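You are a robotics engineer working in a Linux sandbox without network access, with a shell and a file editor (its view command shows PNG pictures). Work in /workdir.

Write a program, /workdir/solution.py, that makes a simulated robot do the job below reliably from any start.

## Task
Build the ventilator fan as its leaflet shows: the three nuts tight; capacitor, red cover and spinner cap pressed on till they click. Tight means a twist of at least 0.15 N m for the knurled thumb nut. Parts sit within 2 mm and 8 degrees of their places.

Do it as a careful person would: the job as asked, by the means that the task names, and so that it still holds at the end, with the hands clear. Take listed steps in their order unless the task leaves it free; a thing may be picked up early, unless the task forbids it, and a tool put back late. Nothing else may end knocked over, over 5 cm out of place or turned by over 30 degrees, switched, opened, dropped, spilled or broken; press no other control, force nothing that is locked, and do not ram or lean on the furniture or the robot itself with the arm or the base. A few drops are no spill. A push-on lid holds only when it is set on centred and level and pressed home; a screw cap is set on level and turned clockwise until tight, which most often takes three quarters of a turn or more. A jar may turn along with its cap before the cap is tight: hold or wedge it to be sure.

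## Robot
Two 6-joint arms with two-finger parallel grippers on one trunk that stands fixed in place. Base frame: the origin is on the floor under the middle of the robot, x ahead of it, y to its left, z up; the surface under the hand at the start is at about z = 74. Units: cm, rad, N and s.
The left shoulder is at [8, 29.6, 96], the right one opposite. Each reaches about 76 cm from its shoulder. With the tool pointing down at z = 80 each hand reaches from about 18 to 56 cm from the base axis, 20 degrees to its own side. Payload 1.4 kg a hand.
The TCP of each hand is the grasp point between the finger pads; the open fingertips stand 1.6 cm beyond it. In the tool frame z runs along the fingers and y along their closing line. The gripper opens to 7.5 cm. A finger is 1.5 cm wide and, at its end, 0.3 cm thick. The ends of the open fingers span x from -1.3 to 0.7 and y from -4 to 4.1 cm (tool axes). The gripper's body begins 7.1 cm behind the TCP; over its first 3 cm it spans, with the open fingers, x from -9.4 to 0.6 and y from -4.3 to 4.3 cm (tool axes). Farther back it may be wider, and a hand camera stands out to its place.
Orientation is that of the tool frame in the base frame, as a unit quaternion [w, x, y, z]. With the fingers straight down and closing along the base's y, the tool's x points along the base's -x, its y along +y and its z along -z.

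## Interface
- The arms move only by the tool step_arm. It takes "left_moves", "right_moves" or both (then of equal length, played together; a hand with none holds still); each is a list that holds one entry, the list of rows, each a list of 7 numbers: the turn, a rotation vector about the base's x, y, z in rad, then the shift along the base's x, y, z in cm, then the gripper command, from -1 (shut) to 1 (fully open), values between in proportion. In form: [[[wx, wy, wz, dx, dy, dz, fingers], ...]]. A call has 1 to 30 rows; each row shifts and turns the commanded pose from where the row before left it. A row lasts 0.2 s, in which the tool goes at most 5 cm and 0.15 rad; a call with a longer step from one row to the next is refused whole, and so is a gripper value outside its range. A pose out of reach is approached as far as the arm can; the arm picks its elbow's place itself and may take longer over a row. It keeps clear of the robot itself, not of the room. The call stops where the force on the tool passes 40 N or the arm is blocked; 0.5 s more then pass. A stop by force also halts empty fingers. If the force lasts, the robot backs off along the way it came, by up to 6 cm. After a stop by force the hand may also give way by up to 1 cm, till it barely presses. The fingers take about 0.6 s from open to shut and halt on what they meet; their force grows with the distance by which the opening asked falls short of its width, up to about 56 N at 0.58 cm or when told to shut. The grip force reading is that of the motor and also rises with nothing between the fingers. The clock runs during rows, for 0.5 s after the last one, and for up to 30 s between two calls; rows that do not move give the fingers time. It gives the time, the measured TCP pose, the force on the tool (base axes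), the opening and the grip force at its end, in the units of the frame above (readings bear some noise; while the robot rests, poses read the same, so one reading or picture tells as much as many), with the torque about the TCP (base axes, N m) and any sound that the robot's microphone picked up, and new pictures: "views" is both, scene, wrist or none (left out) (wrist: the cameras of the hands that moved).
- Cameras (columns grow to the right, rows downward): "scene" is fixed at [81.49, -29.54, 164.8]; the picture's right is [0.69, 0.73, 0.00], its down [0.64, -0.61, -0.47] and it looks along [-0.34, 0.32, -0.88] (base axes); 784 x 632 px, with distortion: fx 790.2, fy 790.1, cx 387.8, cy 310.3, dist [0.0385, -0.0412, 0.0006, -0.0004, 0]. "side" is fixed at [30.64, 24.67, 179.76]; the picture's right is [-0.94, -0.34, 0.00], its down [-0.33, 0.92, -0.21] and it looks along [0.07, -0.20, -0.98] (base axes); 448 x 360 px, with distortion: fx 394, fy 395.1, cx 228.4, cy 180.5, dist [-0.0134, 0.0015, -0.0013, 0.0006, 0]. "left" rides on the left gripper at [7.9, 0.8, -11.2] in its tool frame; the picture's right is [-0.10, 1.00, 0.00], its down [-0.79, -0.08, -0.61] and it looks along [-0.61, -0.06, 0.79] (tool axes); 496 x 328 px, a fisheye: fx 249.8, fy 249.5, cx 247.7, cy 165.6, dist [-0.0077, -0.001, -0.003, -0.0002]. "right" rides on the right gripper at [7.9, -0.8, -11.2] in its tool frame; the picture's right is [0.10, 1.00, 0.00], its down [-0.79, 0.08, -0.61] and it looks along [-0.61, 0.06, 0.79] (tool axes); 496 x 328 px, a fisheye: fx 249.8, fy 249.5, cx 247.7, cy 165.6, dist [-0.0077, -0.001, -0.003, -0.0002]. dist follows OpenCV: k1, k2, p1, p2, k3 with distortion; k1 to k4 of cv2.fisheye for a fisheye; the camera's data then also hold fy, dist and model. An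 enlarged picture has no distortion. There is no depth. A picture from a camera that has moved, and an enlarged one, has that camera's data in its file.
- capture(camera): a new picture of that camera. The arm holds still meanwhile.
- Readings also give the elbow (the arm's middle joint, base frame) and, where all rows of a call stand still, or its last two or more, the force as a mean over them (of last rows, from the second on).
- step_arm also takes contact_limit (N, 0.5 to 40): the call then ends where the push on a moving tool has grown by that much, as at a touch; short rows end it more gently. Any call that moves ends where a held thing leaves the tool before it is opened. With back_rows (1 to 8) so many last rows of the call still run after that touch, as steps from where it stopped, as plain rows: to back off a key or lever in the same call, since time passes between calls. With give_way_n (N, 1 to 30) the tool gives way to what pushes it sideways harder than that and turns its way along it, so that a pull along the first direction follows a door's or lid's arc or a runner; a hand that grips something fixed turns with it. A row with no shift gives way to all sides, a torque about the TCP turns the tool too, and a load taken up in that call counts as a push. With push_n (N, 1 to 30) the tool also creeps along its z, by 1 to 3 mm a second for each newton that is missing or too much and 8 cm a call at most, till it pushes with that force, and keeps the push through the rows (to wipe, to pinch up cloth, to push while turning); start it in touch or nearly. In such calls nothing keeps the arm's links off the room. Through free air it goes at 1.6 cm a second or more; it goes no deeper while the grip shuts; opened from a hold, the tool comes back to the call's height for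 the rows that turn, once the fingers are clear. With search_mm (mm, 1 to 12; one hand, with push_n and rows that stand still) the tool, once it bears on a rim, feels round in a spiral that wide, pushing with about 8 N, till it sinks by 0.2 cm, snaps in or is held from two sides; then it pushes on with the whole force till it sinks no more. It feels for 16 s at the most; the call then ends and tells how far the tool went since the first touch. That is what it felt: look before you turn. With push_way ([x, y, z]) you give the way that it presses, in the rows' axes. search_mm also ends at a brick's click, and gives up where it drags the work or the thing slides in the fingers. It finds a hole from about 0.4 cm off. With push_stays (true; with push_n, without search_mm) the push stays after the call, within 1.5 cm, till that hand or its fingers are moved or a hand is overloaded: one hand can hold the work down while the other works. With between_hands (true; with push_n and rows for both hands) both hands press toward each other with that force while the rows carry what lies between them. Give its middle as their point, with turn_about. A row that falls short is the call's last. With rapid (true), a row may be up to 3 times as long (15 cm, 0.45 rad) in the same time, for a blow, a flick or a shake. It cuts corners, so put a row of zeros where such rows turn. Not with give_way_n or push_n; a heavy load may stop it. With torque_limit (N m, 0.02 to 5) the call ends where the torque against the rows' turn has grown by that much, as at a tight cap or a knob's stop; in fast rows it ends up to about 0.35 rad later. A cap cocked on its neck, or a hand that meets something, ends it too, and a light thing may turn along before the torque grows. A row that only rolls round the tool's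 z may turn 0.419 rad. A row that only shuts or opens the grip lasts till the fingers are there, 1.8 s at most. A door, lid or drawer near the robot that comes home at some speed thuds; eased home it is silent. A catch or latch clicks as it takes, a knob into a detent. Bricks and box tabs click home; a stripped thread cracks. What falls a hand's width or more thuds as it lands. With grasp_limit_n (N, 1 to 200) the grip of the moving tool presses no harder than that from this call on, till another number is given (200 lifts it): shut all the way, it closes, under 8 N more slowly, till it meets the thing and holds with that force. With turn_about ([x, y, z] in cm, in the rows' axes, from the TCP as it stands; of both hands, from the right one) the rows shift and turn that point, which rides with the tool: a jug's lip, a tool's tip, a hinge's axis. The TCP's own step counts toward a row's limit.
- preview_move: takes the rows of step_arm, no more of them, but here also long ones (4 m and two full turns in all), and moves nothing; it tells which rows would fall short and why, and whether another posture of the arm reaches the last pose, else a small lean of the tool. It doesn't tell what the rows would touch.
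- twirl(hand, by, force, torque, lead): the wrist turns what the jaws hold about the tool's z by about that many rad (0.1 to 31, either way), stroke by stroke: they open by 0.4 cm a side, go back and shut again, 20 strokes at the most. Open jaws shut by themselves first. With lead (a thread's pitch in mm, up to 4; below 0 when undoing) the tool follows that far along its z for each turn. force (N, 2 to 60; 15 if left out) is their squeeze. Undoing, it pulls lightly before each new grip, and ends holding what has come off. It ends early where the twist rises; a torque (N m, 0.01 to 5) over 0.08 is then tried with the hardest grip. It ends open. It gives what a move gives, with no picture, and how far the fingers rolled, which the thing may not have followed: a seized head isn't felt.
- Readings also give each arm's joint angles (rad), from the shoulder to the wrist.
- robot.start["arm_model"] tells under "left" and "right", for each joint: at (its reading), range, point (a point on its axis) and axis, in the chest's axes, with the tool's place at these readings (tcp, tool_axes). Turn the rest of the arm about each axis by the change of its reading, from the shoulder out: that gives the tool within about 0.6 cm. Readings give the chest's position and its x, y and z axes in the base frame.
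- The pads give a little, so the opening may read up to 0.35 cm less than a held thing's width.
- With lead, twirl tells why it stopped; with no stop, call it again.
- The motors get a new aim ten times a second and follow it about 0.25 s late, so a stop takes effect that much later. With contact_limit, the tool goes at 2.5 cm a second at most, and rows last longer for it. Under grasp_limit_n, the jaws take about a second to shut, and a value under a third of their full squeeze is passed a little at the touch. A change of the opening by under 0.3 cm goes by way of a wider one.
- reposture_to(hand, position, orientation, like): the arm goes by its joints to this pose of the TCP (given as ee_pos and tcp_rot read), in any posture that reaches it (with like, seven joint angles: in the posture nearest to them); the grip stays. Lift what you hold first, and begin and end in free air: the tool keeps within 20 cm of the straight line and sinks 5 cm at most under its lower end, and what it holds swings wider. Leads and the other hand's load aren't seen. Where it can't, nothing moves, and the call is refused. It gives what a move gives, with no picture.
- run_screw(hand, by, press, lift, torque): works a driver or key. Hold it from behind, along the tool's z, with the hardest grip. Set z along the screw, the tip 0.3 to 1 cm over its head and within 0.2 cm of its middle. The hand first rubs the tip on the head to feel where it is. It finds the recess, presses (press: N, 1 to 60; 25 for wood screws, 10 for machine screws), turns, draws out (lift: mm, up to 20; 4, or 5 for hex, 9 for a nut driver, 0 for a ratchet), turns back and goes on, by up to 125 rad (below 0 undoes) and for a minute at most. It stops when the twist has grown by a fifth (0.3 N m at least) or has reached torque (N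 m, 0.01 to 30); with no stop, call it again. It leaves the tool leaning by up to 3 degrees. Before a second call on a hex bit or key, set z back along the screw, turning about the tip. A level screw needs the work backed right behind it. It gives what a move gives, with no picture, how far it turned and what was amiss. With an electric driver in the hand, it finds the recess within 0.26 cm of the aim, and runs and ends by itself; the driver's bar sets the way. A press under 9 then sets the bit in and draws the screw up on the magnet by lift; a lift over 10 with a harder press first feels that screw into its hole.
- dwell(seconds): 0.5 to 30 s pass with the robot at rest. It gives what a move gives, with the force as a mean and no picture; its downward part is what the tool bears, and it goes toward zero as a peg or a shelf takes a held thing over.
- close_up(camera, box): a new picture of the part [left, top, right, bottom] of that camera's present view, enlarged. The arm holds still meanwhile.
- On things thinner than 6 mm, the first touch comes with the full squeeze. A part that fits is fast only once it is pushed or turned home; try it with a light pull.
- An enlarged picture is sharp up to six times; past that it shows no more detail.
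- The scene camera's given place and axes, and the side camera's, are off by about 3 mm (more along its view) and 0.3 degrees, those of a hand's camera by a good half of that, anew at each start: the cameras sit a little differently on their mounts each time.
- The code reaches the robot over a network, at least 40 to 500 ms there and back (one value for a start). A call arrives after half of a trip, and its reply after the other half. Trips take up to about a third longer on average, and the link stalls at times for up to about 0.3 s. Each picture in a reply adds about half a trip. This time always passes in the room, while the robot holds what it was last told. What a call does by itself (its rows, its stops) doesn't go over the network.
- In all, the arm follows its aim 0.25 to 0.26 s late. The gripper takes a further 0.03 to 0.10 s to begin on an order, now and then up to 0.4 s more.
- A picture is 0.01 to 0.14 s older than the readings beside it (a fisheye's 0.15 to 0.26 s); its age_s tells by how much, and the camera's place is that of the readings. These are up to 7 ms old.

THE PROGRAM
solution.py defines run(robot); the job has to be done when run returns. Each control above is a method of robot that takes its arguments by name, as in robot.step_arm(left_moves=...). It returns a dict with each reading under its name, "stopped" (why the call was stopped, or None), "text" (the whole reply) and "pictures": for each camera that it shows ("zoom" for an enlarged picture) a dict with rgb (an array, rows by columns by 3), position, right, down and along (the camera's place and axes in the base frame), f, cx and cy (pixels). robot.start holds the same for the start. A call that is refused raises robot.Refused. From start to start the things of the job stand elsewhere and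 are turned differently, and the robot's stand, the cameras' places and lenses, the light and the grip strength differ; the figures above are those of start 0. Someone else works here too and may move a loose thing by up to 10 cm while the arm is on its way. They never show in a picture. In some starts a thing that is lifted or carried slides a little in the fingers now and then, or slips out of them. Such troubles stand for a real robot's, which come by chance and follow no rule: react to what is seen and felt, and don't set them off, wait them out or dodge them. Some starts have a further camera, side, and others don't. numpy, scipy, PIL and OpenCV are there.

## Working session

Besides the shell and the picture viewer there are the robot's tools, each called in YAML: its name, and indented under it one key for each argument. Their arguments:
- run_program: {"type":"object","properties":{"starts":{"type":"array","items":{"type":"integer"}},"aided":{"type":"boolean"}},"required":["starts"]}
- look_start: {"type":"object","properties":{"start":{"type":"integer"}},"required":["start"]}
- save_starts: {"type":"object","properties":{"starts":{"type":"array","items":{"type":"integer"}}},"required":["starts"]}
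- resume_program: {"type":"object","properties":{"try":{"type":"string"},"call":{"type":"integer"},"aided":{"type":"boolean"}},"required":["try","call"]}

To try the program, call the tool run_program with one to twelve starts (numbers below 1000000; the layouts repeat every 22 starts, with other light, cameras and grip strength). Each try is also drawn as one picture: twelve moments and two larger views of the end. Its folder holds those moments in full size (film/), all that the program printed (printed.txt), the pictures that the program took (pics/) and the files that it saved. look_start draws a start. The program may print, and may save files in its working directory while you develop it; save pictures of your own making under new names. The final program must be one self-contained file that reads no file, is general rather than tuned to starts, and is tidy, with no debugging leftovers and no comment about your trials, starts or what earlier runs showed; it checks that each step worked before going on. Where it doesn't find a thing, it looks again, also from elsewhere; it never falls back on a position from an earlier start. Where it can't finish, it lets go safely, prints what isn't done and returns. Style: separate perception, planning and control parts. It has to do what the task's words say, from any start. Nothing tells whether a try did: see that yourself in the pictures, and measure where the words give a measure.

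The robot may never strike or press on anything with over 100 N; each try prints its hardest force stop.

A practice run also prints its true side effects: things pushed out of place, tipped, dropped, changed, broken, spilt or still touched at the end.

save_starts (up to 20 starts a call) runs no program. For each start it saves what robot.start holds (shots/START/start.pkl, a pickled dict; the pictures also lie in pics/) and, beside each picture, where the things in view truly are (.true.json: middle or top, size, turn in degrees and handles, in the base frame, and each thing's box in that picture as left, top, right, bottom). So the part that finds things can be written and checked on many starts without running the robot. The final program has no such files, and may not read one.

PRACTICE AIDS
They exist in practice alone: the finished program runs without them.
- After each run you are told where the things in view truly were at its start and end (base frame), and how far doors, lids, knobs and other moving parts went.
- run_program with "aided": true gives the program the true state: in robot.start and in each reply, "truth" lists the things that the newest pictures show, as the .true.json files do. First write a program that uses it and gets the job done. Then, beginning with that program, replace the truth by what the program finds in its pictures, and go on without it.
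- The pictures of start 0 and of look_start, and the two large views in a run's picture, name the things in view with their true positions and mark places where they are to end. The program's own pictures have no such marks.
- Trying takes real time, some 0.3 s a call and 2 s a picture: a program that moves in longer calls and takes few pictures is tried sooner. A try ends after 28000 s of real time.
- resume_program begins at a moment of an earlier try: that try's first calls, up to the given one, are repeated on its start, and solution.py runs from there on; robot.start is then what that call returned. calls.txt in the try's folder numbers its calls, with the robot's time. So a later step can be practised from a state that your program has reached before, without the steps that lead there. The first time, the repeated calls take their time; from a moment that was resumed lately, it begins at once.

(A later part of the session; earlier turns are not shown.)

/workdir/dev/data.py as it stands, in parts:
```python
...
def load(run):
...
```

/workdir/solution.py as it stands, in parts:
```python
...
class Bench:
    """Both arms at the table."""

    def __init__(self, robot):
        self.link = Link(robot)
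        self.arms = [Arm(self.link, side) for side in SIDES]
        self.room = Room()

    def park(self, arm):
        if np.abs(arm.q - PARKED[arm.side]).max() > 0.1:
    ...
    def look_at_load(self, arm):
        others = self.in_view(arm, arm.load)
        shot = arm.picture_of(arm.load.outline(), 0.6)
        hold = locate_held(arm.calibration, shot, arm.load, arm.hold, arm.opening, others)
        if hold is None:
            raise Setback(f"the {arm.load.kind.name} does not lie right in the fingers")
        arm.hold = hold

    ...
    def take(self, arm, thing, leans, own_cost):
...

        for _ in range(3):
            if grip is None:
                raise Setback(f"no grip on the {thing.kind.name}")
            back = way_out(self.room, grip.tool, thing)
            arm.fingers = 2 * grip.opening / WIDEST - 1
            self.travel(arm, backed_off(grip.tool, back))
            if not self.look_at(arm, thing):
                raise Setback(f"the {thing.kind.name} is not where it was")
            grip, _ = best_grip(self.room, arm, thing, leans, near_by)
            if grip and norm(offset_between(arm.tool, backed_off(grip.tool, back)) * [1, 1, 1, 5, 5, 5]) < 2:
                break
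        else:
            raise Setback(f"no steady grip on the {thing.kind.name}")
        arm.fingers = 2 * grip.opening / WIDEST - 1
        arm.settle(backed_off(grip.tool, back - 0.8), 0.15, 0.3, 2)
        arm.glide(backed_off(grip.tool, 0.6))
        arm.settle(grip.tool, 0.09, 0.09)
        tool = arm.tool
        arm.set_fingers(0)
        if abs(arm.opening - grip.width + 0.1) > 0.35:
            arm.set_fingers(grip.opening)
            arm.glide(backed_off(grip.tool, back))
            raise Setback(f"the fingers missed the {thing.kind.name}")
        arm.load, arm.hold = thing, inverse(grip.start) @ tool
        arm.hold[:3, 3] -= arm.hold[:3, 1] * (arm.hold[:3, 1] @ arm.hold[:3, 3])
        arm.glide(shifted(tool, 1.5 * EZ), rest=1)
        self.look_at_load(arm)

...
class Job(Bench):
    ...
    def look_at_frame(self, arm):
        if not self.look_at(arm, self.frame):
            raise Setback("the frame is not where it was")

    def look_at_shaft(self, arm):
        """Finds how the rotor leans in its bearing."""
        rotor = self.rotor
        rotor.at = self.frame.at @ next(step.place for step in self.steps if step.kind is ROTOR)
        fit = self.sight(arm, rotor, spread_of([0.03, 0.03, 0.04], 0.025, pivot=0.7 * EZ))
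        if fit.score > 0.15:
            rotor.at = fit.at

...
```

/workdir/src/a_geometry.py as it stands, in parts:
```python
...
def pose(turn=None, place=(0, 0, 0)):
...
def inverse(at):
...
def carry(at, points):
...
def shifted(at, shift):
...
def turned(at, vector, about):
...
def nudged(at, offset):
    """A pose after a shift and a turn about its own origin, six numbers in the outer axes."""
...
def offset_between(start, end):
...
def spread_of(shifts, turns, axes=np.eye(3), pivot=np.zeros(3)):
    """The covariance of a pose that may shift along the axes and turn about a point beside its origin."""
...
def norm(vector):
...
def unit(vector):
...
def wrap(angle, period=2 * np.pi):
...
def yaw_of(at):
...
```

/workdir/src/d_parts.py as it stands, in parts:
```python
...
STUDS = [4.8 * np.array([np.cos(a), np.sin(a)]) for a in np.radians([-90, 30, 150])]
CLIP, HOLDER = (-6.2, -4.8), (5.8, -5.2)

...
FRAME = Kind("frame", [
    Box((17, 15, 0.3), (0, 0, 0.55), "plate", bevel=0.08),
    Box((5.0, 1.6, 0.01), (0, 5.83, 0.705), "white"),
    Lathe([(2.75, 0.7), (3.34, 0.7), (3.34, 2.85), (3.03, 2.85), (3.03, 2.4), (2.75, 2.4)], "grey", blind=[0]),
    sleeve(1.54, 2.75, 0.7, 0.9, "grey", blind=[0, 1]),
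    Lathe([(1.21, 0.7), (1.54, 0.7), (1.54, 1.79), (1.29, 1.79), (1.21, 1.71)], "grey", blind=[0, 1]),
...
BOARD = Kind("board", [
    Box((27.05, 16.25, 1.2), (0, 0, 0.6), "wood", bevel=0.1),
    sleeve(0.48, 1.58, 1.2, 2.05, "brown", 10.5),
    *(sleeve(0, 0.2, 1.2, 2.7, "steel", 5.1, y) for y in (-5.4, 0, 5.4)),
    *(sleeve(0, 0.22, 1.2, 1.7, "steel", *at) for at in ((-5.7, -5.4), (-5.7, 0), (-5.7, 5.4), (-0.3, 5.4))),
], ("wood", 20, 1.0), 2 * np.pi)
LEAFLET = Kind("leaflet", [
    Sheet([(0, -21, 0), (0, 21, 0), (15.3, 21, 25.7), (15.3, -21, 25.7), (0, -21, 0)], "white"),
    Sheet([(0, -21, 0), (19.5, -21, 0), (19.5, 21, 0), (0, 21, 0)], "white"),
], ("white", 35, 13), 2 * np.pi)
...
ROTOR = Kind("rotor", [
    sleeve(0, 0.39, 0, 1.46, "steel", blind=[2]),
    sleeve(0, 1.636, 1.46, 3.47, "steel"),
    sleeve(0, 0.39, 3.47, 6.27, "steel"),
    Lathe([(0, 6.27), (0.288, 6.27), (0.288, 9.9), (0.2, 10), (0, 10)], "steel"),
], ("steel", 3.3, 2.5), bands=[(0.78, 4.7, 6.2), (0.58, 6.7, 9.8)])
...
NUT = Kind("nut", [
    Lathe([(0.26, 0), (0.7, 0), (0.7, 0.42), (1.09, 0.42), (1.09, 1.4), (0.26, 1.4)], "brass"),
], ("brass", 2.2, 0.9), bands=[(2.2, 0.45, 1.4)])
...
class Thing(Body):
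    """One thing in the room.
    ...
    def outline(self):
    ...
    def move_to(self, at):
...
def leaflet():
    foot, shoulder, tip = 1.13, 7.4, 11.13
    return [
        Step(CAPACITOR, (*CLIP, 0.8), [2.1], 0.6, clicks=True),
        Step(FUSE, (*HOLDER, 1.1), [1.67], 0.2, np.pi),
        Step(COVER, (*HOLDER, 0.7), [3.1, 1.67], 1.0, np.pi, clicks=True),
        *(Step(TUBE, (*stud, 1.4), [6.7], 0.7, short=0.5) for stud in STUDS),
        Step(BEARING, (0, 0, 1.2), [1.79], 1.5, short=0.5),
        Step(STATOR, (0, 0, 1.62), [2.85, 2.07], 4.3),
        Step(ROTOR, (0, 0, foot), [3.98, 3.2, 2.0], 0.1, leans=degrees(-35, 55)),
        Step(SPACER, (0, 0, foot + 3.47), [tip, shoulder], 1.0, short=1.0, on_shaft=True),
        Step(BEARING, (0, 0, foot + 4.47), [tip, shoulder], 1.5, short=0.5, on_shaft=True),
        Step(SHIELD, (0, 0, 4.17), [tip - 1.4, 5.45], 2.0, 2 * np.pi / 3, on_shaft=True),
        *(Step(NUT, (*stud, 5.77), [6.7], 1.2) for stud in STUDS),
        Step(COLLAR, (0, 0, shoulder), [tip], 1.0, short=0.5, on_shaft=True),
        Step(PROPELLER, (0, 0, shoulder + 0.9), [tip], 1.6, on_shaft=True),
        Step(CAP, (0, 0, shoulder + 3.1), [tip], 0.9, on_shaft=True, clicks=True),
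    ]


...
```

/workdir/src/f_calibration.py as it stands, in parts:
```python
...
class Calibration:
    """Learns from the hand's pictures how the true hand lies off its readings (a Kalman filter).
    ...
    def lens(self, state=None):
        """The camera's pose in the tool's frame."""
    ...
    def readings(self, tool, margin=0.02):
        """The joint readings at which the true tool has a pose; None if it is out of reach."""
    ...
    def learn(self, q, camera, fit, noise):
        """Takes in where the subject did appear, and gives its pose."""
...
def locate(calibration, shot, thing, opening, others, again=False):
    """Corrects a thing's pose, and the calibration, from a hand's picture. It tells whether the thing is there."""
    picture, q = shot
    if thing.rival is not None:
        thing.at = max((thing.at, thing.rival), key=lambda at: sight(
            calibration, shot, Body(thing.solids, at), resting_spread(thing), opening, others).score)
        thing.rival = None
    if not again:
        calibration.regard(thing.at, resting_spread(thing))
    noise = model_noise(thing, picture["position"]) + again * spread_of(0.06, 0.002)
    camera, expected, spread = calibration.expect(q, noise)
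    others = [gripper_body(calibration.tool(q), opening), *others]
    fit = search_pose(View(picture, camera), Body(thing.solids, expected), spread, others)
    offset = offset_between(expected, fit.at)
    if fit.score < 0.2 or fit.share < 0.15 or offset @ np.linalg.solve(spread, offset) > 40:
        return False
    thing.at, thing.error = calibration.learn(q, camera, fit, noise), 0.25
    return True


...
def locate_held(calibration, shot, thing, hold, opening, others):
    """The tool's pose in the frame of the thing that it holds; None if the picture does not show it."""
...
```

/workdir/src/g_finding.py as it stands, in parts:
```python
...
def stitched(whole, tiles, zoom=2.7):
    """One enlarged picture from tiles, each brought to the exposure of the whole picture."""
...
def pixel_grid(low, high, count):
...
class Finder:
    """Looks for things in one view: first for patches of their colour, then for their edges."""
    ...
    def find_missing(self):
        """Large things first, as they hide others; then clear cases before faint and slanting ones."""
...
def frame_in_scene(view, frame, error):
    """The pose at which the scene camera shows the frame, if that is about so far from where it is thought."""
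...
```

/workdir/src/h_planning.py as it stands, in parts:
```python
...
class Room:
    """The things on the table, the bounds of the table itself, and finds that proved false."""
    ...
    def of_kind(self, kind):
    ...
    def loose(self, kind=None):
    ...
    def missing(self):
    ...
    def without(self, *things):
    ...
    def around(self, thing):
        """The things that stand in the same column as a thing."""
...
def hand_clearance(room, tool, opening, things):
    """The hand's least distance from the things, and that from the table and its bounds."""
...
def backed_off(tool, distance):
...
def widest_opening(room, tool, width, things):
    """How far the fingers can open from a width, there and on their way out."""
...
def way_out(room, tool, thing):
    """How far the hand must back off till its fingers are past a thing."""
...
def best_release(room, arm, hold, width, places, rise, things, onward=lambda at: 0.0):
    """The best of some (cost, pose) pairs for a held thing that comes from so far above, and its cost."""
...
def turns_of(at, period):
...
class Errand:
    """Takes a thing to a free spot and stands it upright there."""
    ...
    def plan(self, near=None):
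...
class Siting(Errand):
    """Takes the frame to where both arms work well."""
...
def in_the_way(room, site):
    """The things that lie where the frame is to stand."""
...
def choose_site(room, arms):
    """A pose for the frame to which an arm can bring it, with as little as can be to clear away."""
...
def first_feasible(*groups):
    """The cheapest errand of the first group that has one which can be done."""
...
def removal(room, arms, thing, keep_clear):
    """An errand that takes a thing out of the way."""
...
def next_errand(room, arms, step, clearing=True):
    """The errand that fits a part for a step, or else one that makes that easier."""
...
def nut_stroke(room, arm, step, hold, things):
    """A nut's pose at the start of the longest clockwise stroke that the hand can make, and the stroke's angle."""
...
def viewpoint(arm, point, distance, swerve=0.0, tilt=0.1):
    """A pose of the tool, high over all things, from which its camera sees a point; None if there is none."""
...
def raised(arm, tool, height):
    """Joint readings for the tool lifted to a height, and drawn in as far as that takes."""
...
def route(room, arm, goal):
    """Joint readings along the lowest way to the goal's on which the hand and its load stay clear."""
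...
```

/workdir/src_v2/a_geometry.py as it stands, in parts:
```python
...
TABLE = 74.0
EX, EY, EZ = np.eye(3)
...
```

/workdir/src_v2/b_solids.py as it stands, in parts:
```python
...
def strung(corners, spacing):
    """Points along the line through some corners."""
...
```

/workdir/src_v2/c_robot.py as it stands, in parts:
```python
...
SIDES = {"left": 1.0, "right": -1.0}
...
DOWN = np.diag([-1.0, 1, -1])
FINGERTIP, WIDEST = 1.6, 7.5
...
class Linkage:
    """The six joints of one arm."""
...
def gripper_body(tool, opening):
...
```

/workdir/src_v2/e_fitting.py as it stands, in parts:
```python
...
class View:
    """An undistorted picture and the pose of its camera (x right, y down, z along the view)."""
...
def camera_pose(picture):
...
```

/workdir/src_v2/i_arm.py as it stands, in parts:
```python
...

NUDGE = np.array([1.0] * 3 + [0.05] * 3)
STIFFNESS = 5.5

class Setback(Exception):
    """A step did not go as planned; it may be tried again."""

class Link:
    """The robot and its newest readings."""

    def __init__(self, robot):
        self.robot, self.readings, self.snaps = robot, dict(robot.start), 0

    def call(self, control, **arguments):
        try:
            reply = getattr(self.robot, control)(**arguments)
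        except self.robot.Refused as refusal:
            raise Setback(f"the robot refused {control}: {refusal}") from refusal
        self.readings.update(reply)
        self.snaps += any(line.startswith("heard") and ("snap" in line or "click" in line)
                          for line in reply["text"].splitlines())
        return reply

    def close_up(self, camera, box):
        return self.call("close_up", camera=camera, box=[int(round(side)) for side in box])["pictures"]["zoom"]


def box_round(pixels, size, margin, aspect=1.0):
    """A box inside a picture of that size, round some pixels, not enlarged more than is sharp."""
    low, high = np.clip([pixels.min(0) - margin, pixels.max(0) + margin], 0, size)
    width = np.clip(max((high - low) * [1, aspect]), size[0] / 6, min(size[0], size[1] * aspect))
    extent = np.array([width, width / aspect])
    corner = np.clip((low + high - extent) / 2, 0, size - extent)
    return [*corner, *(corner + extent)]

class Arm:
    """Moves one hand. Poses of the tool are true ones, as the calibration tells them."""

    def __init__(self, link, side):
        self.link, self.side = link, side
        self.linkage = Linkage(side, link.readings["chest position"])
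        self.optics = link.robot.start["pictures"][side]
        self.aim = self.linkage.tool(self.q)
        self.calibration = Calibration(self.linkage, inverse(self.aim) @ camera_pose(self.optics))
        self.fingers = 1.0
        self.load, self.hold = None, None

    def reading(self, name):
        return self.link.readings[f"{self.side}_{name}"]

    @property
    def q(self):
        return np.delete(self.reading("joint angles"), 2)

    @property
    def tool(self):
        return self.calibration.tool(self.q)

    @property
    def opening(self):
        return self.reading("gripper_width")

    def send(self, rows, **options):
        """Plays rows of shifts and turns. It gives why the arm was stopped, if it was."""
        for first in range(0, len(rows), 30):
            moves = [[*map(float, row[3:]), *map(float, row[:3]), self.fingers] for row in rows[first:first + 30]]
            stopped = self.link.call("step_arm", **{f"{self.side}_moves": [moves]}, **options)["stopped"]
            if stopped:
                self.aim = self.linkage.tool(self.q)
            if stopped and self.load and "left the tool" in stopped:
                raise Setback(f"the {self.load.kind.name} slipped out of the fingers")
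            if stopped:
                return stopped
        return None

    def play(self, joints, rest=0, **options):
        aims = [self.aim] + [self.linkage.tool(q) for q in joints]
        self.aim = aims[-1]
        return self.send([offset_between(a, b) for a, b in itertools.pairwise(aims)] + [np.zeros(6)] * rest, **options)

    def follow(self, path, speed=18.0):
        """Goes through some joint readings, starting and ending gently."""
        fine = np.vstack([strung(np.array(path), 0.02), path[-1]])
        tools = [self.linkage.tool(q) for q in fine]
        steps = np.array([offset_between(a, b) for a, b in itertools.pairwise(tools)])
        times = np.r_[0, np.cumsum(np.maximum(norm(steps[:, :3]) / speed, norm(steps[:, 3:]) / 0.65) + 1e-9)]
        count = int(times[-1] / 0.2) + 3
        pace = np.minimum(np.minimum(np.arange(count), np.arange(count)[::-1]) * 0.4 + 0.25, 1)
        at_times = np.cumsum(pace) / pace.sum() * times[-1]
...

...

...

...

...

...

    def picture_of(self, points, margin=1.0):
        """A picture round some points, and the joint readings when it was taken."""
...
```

```bash
cd /workdir; python - <<'E'
s=open('src/i_arm.py').read()
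a=s.index('class Arm:')
b=s.index('    def picture_of')
s=s[:a]+'''class Arm:
    """Moves one hand. Poses of the tool are true ones, as the calibration tells them.

    aim is where the readings are meant to be. What the joints' lag needs on top of that stays in the
    robot's command from move to move.
    """

    def __init__(self, link, side):
        self.link, self.side = link, side
        self.linkage = Linkage(side, link.readings["chest position"])
        self.optics = link.robot.start["pictures"][side]
        self.aim = self.linkage.tool(self.q)
        self.calibration = Calibration(self.linkage, inverse(self.aim) @ camera_pose(self.optics))
        self.calibrated, self.asked = False, WIDEST
        self.load, self.hold, self.width = None, None, 0.0

    def reading(self, name):
        return self.link.readings[f"{self.side}_{name}"]

    @property
    def q(self):
        return np.delete(self.reading("joint angles"), 2)

    @property
    def tool(self):
        return self.calibration.tool(self.q)

    @property
    def opening(self):
        return self.reading("gripper_width")

    @property
    def load_pose(self):
        return self.tool @ inverse(self.hold)

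    @property
    def lost_load(self):
        return self.load is not None and self.opening < max(0.12, 0.6 * self.width - 0.1)

    def joints_for(self, tool):
        q = self.calibration.readings(tool, -0.1)
        if q is None:
            raise Setback(f"the {self.side} arm cannot reach that far")
        return q

    def send(self, rows, **options):
        """Plays rows of shifts and turns. It gives why the arm was stopped, if it was."""
        fingers = float(np.clip(2 * self.asked / WIDEST - 1, -1, 1))
        for first in range(0, len(rows), 30):
            moves = [[*map(float, row[3:]), *map(float, row[:3]), fingers] for row in rows[first:first + 30]]
            stopped = self.link.call("step_arm", **{f"{self.side}_moves": [moves]}, **options)["stopped"]
            if stopped:
                self.aim = self.linkage.tool(self.q)
            if self.lost_load:
                raise Setback(f"the {self.load.kind.name} slipped out of the fingers")
            if stopped:
                return stopped
        return None

    def play(self, joints, wait=0, rest=0, **options):
        aims = [self.aim] + [self.linkage.tool(q) for q in joints]
        self.aim = aims[-1]
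        return self.send(wait * STILL + [offset_between(a, b) for a, b in itertools.pairwise(aims)] + rest * STILL,
                         **options)

    def follow(self, path, speed=18.0):
        """Goes through some joint readings, starting and ending gently."""
        fine = np.vstack([strung(np.array(path), 0.02), path[-1]])
        tools = [self.linkage.tool(q) for q in fine]
        steps = np.array([offset_between(a, b) for a, b in itertools.pairwise(tools)])
        times = np.r_[0, np.cumsum(np.maximum(norm(steps[:, :3]) / speed, norm(steps[:, 3:]) / 0.65) + 1e-9)]
        count = int(times[-1] / 0.2) + 3
        pace = np.minimum(np.minimum(np.arange(count), np.arange(count)[::-1]) * 0.4 + 0.25, 1)
        at_times = np.cumsum(pace) / pace.sum() * times[-1]
        self.aim = tools[0]
        joints = np.column_stack([np.interp(at_times, times, column) for column in fine.T])
        if stopped := self.play(joints, rest=1):
            raise Setback(f"the {self.side} arm was stopped on its way: {stopped}")

    def glide(self, goal, speed=5.0, spin=0.5, **options):
        """Goes straight to a pose. It gives why the arm was stopped, if it was."""
        start = self.calibration.tool(self.linkage.joints(self.aim))
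        offset = offset_between(start, goal)
        count = int(max(norm(offset[:3]) / (0.2 * speed), norm(offset[3:]) / (0.2 * spin))) + 1
        return self.play([self.joints_for(nudged(start, offset * (k + 1) / count)) for k in range(count)], **options)

    def nudge(self, offset, rows=2):
        """Moves the command by a small offset from where the tool is, and leaves the aim as it was."""
        step = offset_between(self.linkage.tool(self.q), self.linkage.tool(self.joints_for(nudged(self.tool, offset))))
        rows = max(rows, int(max(norm(step[:3]), norm(step[3:]) / 0.1)) + 1)
        return self.send([step / rows] * rows + STILL)

    def close_in(self, goal, way=-EZ, stride=0.5, careful=1.5):
        """Comes to a pose along a line in short strides, making up for the joints' lag at each.

        Going on in one direction keeps the joints' friction the same. It gives the distance that is left.
        """
        stalled = 0.0
        for count in range(9):
            error = offset_between(self.tool, goal)
            left = error[:3] @ way
            aside = error[:3] - left * way
            if count and left < 0.1 or stalled > 1.6:
                break
            advance = left - careful if left > careful + stride else left / max(np.ceil(left / stride - 0.2), 1)
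            gain = 0.7 if count else 0.9
            if self.nudge(np.r_[gain * aside + advance * way, gain * error[3:] * (count < 2)]):
                return left
            stalled += min(advance, 0.8) - min(left - (goal[:3, 3] - self.tool[:3, 3]) @ way, 0.8)
        self.aim = self.linkage.tool(self.joints_for(goal))
        return (goal[:3, 3] - self.tool[:3, 3]) @ way

    def back_to(self, goal):
        """Draws the hand back to a pose, however far its command has run on into what it touched."""
        for _ in range(3):
            way = goal[:3, 3] - self.tool[:3, 3]
            self.aim = self.linkage.tool(self.q)
            self.glide(shifted(goal, 0.6 * unit(way)), rest=1)
            if (goal[:3, 3] - self.tool[:3, 3]) @ unit(way) < 0.7:
                return

    def set_fingers(self, opening):
        self.asked = opening
        self.send(2 * STILL)

    def ease_off(self):
        self.send(10 * STILL, push_n=1, push_way=[0, 0, -1])
        self.aim[2, 3] = self.reading("ee_pos")[2] - np.clip(self.reading("mean force")[2] / STIFFNESS, 0, 1.5)

    def push(self, force, seconds):
        """Pushes straight down, then eases off to a light touch."""
        self.send(round(seconds / 0.2) * STILL, push_n=force, push_way=[0, 0, -1])
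        self.ease_off()

    def wiggle(self, force):
        """Bears down for a moment while the aim circles, too little to slide but enough to free a jam."""
        depth = self.aim[2, 3] - self.reading("ee_pos")[2] + force / STIFFNESS
        angles = np.arange(15) * np.pi / 3
        swell = np.minimum(np.minimum(np.arange(15), np.arange(15)[::-1]) / 2, 1)
        path = np.stack([0.4 * np.cos(angles), 0.4 * np.sin(angles), -depth + 0 * angles], 1) * swell[:, None]
        self.send([np.r_[step, 0, 0, 0] for step in np.diff(path, axis=0)])

'''+s[b:]
s=s.replace('NUDGE = np.array([1.0] * 3 + [0.05] * 3)\n','STILL = [np.zeros(6)]\n')
s=s.replace('''    def close_up(self, camera, box):
        return self.call("close_up", camera=camera, box=[int(round(side)) for side in box])["pictures"]["zoom"]
''','''    def close_up(self, camera, box):
        return self.call("close_up", camera=camera, box=[int(round(side)) for side in box])["pictures"]["zoom"]

    def scene(self):
        """A sharp view of the whole table, from nine enlarged pictures."""
        whole = self.call("capture", camera="scene")["pictures"]["scene"]
        size = np.array(whole["rgb"].shape[1::-1])
        corners = pixel_grid([0, 0], 0.627 * size, 3)
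        return View(stitched(whole, [self.close_up("scene", [*low, *(low + 0.372 * size)]) for low in corners]))
''')
open('src/i_arm.py','w').write(s)
E
cat > src/j_job.py <<'E'
# ======================================================================================
# Control: looking, taking and putting down
# ======================================================================================

PARKED = {"left": np.array([0.0, -0.45, 1.9, 1.5, 1.571, 0]), "right": np.array([0.6, -0.45, 1.9, 1.5, 1.571, 0])}
SEARCH_POINTS = [np.array([x, y, TABLE]) for x in (29, 48, 67) for y in (-36, -17, 2, 20, 37)]


class Bench:
    """Both arms at the table."""

    def __init__(self, robot):
        self.link = Link(robot)
        self.arms = [Arm(self.link, side) for side in SIDES]
        self.room = Room()

    def park(self, *arms):
        for arm in arms:
            if np.abs(arm.q - PARKED[arm.side]).max() > 0.1:
                arm.follow(route(self.room, arm, PARKED[arm.side]))

    def travel(self, arm, tool):
        self.park(*(other for other in self.arms if other is not arm))
        arm.follow(route(self.room, arm, arm.joints_for(tool)))

    def nearer_arm(self, point):
        arm = min(self.arms, key=lambda arm: norm(point - arm.linkage.base))
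        self.calibrate(arm)
        return arm

    def calibrate(self, arm):
        """Before an arm's first work, its camera looks at the frame from several sides."""
        if arm.calibrated:
            return
        frame, seen = self.room.frame, 0
        for swerve, tilt, distance in ((0, 0.1, 32), (1.1, 0, 28), (-1.1, 0, 28), (0, 0.6, 30)):
            if (tool := viewpoint(arm, frame.at[:3, 3], distance, swerve, tilt)) is not None:
                self.travel(arm, tool)
                frame.error = 0.15
                seen += self.look_at(arm, frame, again=seen > 0)
        if seen < 2:
            raise FrameLost("the hand does not see the frame")
        arm.calibrated = True

    def in_view(self, arm, *besides):
        if arm.load:
            arm.load.at = arm.load_pose
        return [thing for thing in self.room.without(*besides) if norm(thing.middle - arm.tool[:3, 3]) < 30]

    def look_at(self, arm, thing, again=False):
        """Corrects a thing's pose from a hand's picture. It tells whether the thing is there."""
        shot = arm.picture_of(thing.outline(), 0.8 + 2 * thing.error + (thing.rival is not None))
        return locate(arm.calibration, shot, thing, arm.opening, self.in_view(arm, thing), again)

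    def look_at_frame(self, arm):
        for error in (self.room.frame.error, 1.0):
            self.room.frame.error = error
            if self.look_at(arm, self.room.frame):
                return
        raise FrameLost("the frame is not where it was")

    def sight(self, arm, thing, spread):
        shot = arm.picture_of(thing.outline(), 0.8)
        return sight(arm.calibration, shot, thing, spread, arm.opening, self.in_view(arm, thing))

    def look_at_load(self, arm):
        others = self.in_view(arm, arm.load)
        shot = arm.picture_of(arm.load.outline(), 0.8)
        hold = locate_held(arm.calibration, shot, arm.load, arm.hold, arm.opening, others)
        if hold is None:
            raise Setback(f"the {arm.load.kind.name} does not lie right in the fingers")
        arm.hold = hold

    def survey(self):
        """Looks for missing things with the scene camera."""
        self.park(*self.arms)
        view = self.link.scene()
        for frame in self.room.of_kind(FRAME):
            if (seen := frame_in_scene(view, frame, 1.0)) is not None:
                view.at = shifted(view.at, (frame.at[:3, 3] - seen[:3, 3]) * [1, 1, 0])
        Finder(view, self.room).find_missing()

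    def search(self, point, radius=12.0, swerve=0.0):
        """Looks for missing things round a point with a hand's camera."""
        arm = self.nearer_arm(point)
        if (tool := viewpoint(arm, point, 18 + radius, swerve, 0.25)) is not None:
            arm.asked = WIDEST
            self.travel(arm, tool)
            picture, q = arm.picture_of(point + radius * np.array([EX, -EX, EY, -EY]), 0)
            tool = arm.calibration.tool(q)
            view = View(picture, tool @ arm.calibration.lens())
            Finder(view, self.room, [gripper_body(tool, arm.opening)]).find_missing()

    def find(self, kind):
        """Looks everywhere till no thing of a kind is missing. It tells whether that worked."""
        if kind in self.room.missing():
            self.survey()
        last = self.room.ruled_out[-1].middle if self.room.ruled_out else np.array([70, 10, TABLE])
        for point in sorted(SEARCH_POINTS, key=lambda point: norm(point - last)):
            if kind in self.room.missing():
                self.search(point)
        return kind not in self.room.missing()

    def reconsider(self, thing):
        """Forgets a thing and looks afresh where it was thought to be."""
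        self.room.things.remove(thing)
        count = len(self.room.of_kind(thing.kind))
        for radius, swerve in ((6, 0), (13, 0.7)):
            self.search(thing.middle * [1, 1, 0] + TABLE * EZ, radius, swerve)
            for found in self.room.of_kind(thing.kind)[count:]:
                found.doubtful, found.misses = False, thing.misses
                return
        self.room.ruled_out.append(thing)

    def aim_at(self, errand):
        """Brings the hand near a thing, and looks at it and its neighbours till the grip is certain."""
        arm, thing = errand.arm, errand.thing
        for _ in range(3):
            arm.asked, grip = errand.grip.opening, errand.grip
            back = way_out(self.room, grip.tool, thing) + (thing.rival is not None)
            self.travel(arm, backed_off(grip.tool, back))
            if not self.look_at(arm, thing):
                thing.doubtful = True
                raise Setback(f"the {thing.kind.name} is not where it was")
            for other in self.room.without(thing):
                if other.error > 0.3 and other.kind is not LEAFLET:
                    if hand_clearance(self.room, grip.tool, grip.opening, [other])[0] < 1.0:
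                        self.look_at(arm, other)
            if not errand.plan(arm.tool).grip:
                break
            if norm(offset_between(arm.tool, backed_off(errand.grip.tool, back)) * [1, 1, 1, 5, 5, 5]) < 2.5:
                return back
        raise Setback(f"no good grip on the {thing.kind.name}")

    def take(self, errand):
        """Grips a thing and lifts it."""
        arm, thing = errand.arm, errand.thing
        thing.misses += 1
        back, grip = self.aim_at(errand), errand.grip
        arm.asked, way = grip.opening, grip.tool[:3, 2]
        error = offset_between(arm.tool, grip.tool)
        if norm(np.cross(error[:3], way)) > 0.6 or norm(error[3:]) > 0.08:
            arm.glide(backed_off(grip.tool, back), rest=1)
        arm.close_in(grip.tool, way, careful=1.0)
        tool = arm.tool
        arm.set_fingers(0)
        if abs(arm.opening - grip.width + 0.1) > 0.35:
            arm.set_fingers(grip.opening)
            arm.back_to(backed_off(grip.tool, back))
            thing.error, thing.doubtful = 0.6, thing.misses > 1
            raise Setback(f"the fingers missed the {thing.kind.name}")
        arm.load, arm.hold, arm.width = thing, inverse(grip.start) @ tool, grip.width
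        arm.hold[:3, 3] -= arm.hold[:3, 1] * (arm.hold[:3, 1] @ arm.hold[:3, 3] - grip.hold[:3, 1] @ grip.hold[:3, 3])
        arm.back_to(shifted(tool, 1.3 * EZ))
        self.look_at_load(arm)
        thing.misses = 0

    def let_go(self, arm):
        thing, tool = arm.load, arm.tool
        thing.at, arm.load = arm.load_pose, None
        arm.set_fingers(widest_opening(self.room, tool, arm.opening, self.room.without(thing)))
        self.withdraw(arm, tool, thing)

    def withdraw(self, arm, tool, thing):
        back = max(way_out(self.room, tool, other) for other in [thing, *self.room.around(thing)])
        arm.back_to(backed_off(tool, back))

    def put_down(self, errand, look=True):
        arm, thing = errand.arm, errand.thing
        place, _ = errand.release(arm.hold, arm.width)
        if place is None:
            raise Setback(f"no room to put the {thing.kind.name} down")
        self.travel(arm, shifted(place @ arm.hold, 2 * EZ))
        if look:
            self.look_at_load(arm)
        arm.close_in(shifted(place @ arm.hold, -0.1 * EZ), careful=0.6)
        self.let_go(arm)
        thing.at, thing.error = place, 0.3
        thing.doubtful = not self.look_at(arm, thing)


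# ======================================================================================
# Control: fitting a part
# ======================================================================================

PECKS = [(0, 0), (0, 0), (0.18, 0), (-0.18, 0), (0, 0.16), (0, -0.16), (0.34, 0), (-0.34, 0),
         (0.2, 0.18), (-0.2, -0.18), (0.2, -0.18), (-0.2, 0.18)]
THREAD_START, PITCH, TIGHT = 0.5, 0.08, 0.24


class Fitter:
    """One arm puts one part into its place on the frame."""

    def __init__(self, bench, arm, step, thing):
        self.bench, self.room, self.arm, self.step, self.thing = bench, bench.room, arm, step, thing
        self.place, self.aside, self.snaps = step.place, np.zeros(3), bench.link.snaps

    @property
    def clicked(self):
        return self.bench.link.snaps > self.snaps

    @property
    def height(self):
        """How far the held part is over its seat."""
        return self.arm.load_pose[2, 3] - (self.room.frame.at @ self.place)[2, 3]

    @property
    def rotor(self):
        return self.room.of_kind(ROTOR)[0]

    def seat(self, height=0.0):
        """The part's pose so far over its place; near the shaft's tip it follows the shaft's lean."""
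        frame = self.room.frame.at
        at = shifted(frame @ self.place, height * EZ)
        if self.step.on_shaft:
            tip = carry(self.rotor.at, ROTOR.height * EZ)
            at = shifted(at, (tip - frame[:3, 3]) * [1, 1, 0] * np.clip((at[2, 3] - tip[2]) / 3 + 1.3, 0, 1))
        return at

    def tool_at(self, height):
        return shifted(self.seat(height), self.aside) @ self.arm.hold

    def look_at_shaft(self):
        """Finds how the rotor leans in its bearing."""
        self.rotor.at = self.room.frame.at @ pose(None, ROTOR_FOOT * EZ)
        fit = self.bench.sight(self.arm, self.rotor, spread_of([0.03, 0.03, 0.04], 0.025, pivot=0.7 * EZ))
        if fit.score > 0.15:
            self.rotor.at = fit.at

    def take_aim(self, gate):
        self.bench.look_at_load(self.arm)
        self.bench.look_at_frame(self.arm)
        if self.step.on_shaft and gate == self.step.gates[0]:
            self.look_at_shaft()

    def lower(self, height):
        """Lowers the held part to a height over its seat, a little at a time. It tells whether it got there."""
        level, stride = self.height, 1.0
        while level > height:
            level, stride = max(level - stride, height), 2.0
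            self.arm.glide(self.tool_at(level - 0.3), 3.0, rest=1)
            for force in (6, 9, None):
                if self.height < level + 0.22:
                    break
                if force is None:
                    return False
                self.arm.wiggle(force)
        return True

    def press_in(self):
        """Presses the held part in from its last gate. It tells whether it went in."""
        gate = self.step.gates[-1]
        self.lower(max(gate - 0.45, 0))
        for force in (14, 22, 30):
            if self.clicked or self.height > gate - 0.15 and force > 14:
                break
            self.arm.push(force, 2.4)
        return self.clicked or self.height < 0.1

    def pass_gate(self, gate, height):
        """Lowers the held part past a gate; where it lands on a rim, it tries again a little aside."""
        middle, across = self.aside, unit(self.tool_at(0)[:3, 1] * [1, 1, 0])
        for peck, (along, aside) in enumerate(PECKS):
            self.aside = middle + along * np.cross(across, EZ) + aside * across
            if peck:
                self.arm.back_to(self.tool_at(gate + 1.6))
            if peck or gate == self.step.gates[0]:
                self.take_aim(gate)
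            self.arm.close_in(self.tool_at(gate + 0.3))
            if self.press_in() if self.step.clicks and gate == self.step.gates[-1] else self.lower(height):
                return
        raise Setback(f"the {self.step.kind.name} does not go in")

    def set_in(self, errand):
        """Brings the held part to its place, as far down as the fingers can take it."""
        release, _ = errand.release(self.arm.hold, self.arm.width)
        if release is None:
            raise Setback(f"no way to set the {self.step.kind.name} in")
        self.place = inverse(self.room.frame.at) @ release
        short = THREAD_START - 0.05 if self.step.kind is NUT else self.place[2, 3] - self.step.place[2, 3]
        self.place[:3, 3] = self.step.place[:3, 3]
        gates = self.step.gates
        self.bench.travel(self.arm, self.tool_at(gates[0] + 2.2))
        for gate, height in zip(gates, [gate + 0.7 for gate in gates[1:]] + [short]):
            self.pass_gate(gate, height)
        self.aside = np.zeros(3)

    def misfit(self):
        """How far over its seat the part is seen, and its tilt; None if it is not seen there."""
        thing = self.thing
        self.bench.look_at_frame(self.arm)
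        thing.at = self.seat()
        spread = spread_of([0.08, 0.08, 0.4], [0.06, 0.06, 0.03], pivot=thing.kind.middle)
        fit = self.bench.sight(self.arm, thing, spread)
        seen = Thing(thing.kind, fit.at)
        return (seen.middle[2] - thing.middle[2], seen.tilt) if fit.score > 0.17 else None

    def press_home(self, height, force):
        """Presses on the part's top with the fingertips."""
        arm, hold = self.arm, pose(DOWN, EZ * (self.thing.kind.height + FINGERTIP))
        places = [(0.0, at) for at in turns_of(self.seat(), 0)]
        place, _ = best_release(self.room, arm, hold, self.step.rim - 0.6, places, 4, self.room.without(self.thing))
        if place is None:
            raise Setback(f"no room to press the {self.step.kind.name} home")
        above = shifted(place @ hold, EZ * max(height + 2, self.step.gates[0] - self.thing.kind.height + 1.5))
        arm.asked = self.step.rim
        self.bench.travel(arm, above)
        arm.close_in(shifted(place @ hold, EZ * (height + 0.2)))
        arm.push(force, 3.0)
        arm.asked = 4.5 if self.step.kind.radius < 2.5 else WIDEST
        arm.back_to(above)

    def secure(self):
        """Checks that the part sits in its place, and presses it home if it does not."""
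        forces = (20, 28, 35) if self.step.clicks else (6, 12, 20)
        for force in (*forces, None):
            if (seen := self.misfit()) is None:
                return False
            height, tilt = seen
            if self.clicked if self.step.clicks and force else height < 0.17 + 0.1 * (force != forces[0]) and tilt < 0.1:
                return True
            if force:
                self.press_home(max(height, 0), force)
        raise Setback(f"the {self.step.kind.name} does not sit right")

    def regrip_nut(self, height, look):
        """Opens the fingers, turns the hand back, and centres it on the nut again. It gives the next stroke's angle."""
        arm = self.arm
        arm.asked = 3.4
        arm.glide(self.tool_at(height + 0.1), spin=1.6, wait=1, rest=1, rapid=True)
        if look:
            self.bench.look_at_frame(arm)
        for _ in range(3):
            error = offset_between(arm.tool, self.tool_at(height))
            if norm(error[:2]) < 0.18 and abs(error[2]) < 0.18:
                break
            arm.nudge(0.8 * error, 1)

    def screw_on(self):
        """Turns the nut down its stud stroke by stroke, and on till it is tight."""
        arm, frame, turns, stalls = self.arm, self.room.frame, 0.0, 0
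        things = self.room.without(self.thing)
        _, span = nut_stroke(self.room, arm, self.step, arm.hold, things)
        arm.load = None
        for stroke in range(70):
            height = max(THREAD_START - PITCH * turns, 0)
            self.thing.at = self.seat(height)
            if stroke:
                self.regrip_nut(height, stroke % 3 == 1 or height < 0.08)
            near_end = height < 0.06 or stalls
            angle, start, arm.asked = min(span, 2.0) if near_end else span, arm.tool, 0
            end = shifted(turned(self.tool_at(height), -angle * EZ, self.seat()[:3, 3]), -PITCH * angle / 6.3 * EZ)
            if near_end:
                stopped = arm.glide(end, spin=0.6, wait=1, rest=1, torque_limit=TIGHT, push_n=6, push_way=[0, 0, -1])
                arm.ease_off()
            else:
                stopped = arm.glide(end, spin=1.4, wait=1, rest=1, torque_limit=TIGHT, rapid=True)
            if abs(arm.opening - 2.1) > 0.25:
                raise Setback("the nut is not on its stud")
            made = wrap(yaw_of(start @ pose(DOWN)) - yaw_of(arm.tool @ pose(DOWN)) - 2) + 2
            turns, stalls = turns + made / (2 * np.pi), stalls + 1 if stopped else 0
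            if stalls >= 2 and made < 0.8:
                break
        else:
            raise Setback("the nut does not get tight")
        self.thing.at, tool = self.seat(), arm.tool
        arm.set_fingers(3.4)
        self.bench.withdraw(arm, tool, self.thing)


# ======================================================================================
# Control: the job
# ======================================================================================

class Job(Bench):
    def __init__(self, robot):
        super().__init__(robot)
        self.steps = leaflet()

    def prepare(self):
        """Finds all things."""
        if self.room.missing() and not self.room.of_kind(FRAME) or not self.room.of_kind(BOARD):
            self.survey()
        if not self.room.of_kind(FRAME) or not self.room.of_kind(BOARD):
            raise Setback("the frame or the board is not to be seen")
        for arm in self.arms:
            self.calibrate(arm)
        for thing in [thing for thing in self.room.loose() if thing.doubtful]:
            self.reconsider(thing)

    def shift(self, errand):
        self.take(errand)
        self.put_down(errand)

    def site_frame(self):
        """Stands the frame where both arms work well, after clearing that place."""
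        frame = self.room.frame
        if (site := choose_site(self.room, self.arms)) is None or site is frame.at:
            return
        for thing in in_the_way(self.room, site):
            if not (errand := removal(self.room, self.arms, thing, [Thing(FRAME, site)])):
                raise Setback(f"no way to move the {thing.kind.name} aside")
            self.shift(errand)
        if not (errand := first_feasible([Siting(self.room, arm, site) for arm in self.arms])):
            raise Setback("no way to move the frame")
        self.shift(errand)
        self.look_at_frame(errand.arm)

    def fetch(self, step):
        """Gets a part into a hand in a way that suits its place, and gives that errand."""
        for _ in range(6):
            for thing in [thing for thing in self.room.loose(step.kind) if thing.doubtful]:
                self.reconsider(thing)
            errand = next_errand(self.room, self.arms, step) if self.room.loose(step.kind) else None
            if isinstance(errand, Fitting):
                self.take(errand)
                return errand
            if errand:
                self.shift(errand)
            elif step.kind in self.room.missing():
                if not self.find(step.kind):
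                    self.room.ruled_out.clear()
                    raise Setback(f"the {step.kind.name} is not to be found")
            else:
                for thing in self.room.loose(step.kind):
                    thing.doubtful = True
                raise Setback(f"no way to take the {step.kind.name}")
        raise Setback(f"the {step.kind.name} does not come to lie well")

    def fit(self, step):
        errand = self.fetch(step)
        fitter = Fitter(self, errand.arm, step, errand.thing)
        fitter.set_in(errand)
        self.room.frame.fitted.append(errand.thing)
        try:
            if step.kind is NUT:
                fitter.screw_on()
            else:
                self.let_go(errand.arm)
                if not fitter.secure():
                    self.rule_out_stray(errand.thing)
        except Setback:
            self.rule_out_stray(errand.thing)
            raise
        step.thing = errand.thing

    def rule_out_stray(self, thing):
        """A part is not seen in its place: if it lies elsewhere, its step has to be done again."""
        self.room.things.remove(thing)
        count = len(self.room.of_kind(thing.kind))
        self.survey()
        if len(self.room.of_kind(thing.kind)) > count:
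            self.room.frame.fitted.remove(thing)
            raise Setback(f"the {thing.kind.name} has fallen off")
        self.room.things.append(thing)

    def recover(self, setback):
        """Gets the hands empty and clear again, and the room's picture right."""
        for arm in self.arms:
            if arm.lost_load:
                self.room.things.remove(arm.load)
                arm.load = None
            if arm.tool[2, 3] < TABLE + 15 and (q := raised(arm, arm.tool, TABLE + 16)) is not None:
                arm.back_to(arm.calibration.tool(q))
            if arm.load:
                self.put_down(Errand(self.room, arm, arm.load), look=False)

    def attempt(self, work, *arguments, tries=6):
        """Does a piece of work, and after a setback does it again. It tells whether it got done."""
        setback = None
        for _ in range(tries):
            try:
                if setback:
                    self.recover(setback)
                work(*arguments)
                return True
            except Setback as trouble:
                print(f"Setback: {trouble}")
                setback = trouble
        return False

    def build(self):
        if self.attempt(self.prepare) and self.attempt(self.site_frame):
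            all(self.attempt(self.fit, step, tries=8) for step in self.steps)


def run(robot):
    job = Job(robot)
    job.build()
    job.attempt(job.recover, None)
    job.attempt(job.park, *job.arms)
    undone = [step.kind.name for step in job.steps if step.thing is None]
    print("Not done: " + ", ".join(undone) if undone else "The fan is built.")
E
python - <<'E'
def sub(path, old, new, count=1):
    s=open(path).read(); assert old in s,(path,old); open(path,'w').write(s.replace(old,new,count))
sub('/workdir/src/d_parts.py','    foot, shoulder, tip = 1.13, 7.4, 11.13\n','    foot, shoulder, tip = ROTOR_FOOT, ROTOR_FOOT + 6.27, ROTOR_FOOT + 10\n')
sub('/workdir/src/d_parts.py','CLIP, HOLDER = (-6.2, -4.8), (5.8, -5.2)','CLIP, HOLDER, ROTOR_FOOT = (-6.2, -4.8), (5.8, -5.2), 1.13')
sub('/workdir/src/f_calibration.py','    thing.at, thing.error = calibration.learn(q, camera, fit, noise), 0.25\n','    thing.move_to(calibration.learn(q, camera, fit, noise))\n    thing.error = 0.25\n')
sub('/workdir/src/i_arm.py','class Link:','''class FrameLost(Setback):
    """The frame has to be found again."""


class Link:''')
E
cat dev/tf.sh
```

```text
cd /workdir; export OPENBLAS_NUM_THREADS=1
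(python dev/tfind.py 0 1 2 3 4 6 7 > /tmp/o1 & python dev/tfind.py 10 11 14 15 17 18 19 > /tmp/o2; wait); cat /tmp/o1 /tmp/o2 | python -c "
import sys,re
for l in sys.stdin:
    if '|' in l: print('   ',' | '.join(x.strip() for x in l.split('|') if 'BAD' in x or ' T' in x or float(x.split()[1])<.25))
    elif 'rej' not in l: print(l.rstrip().replace('pass',''),end='')"
```

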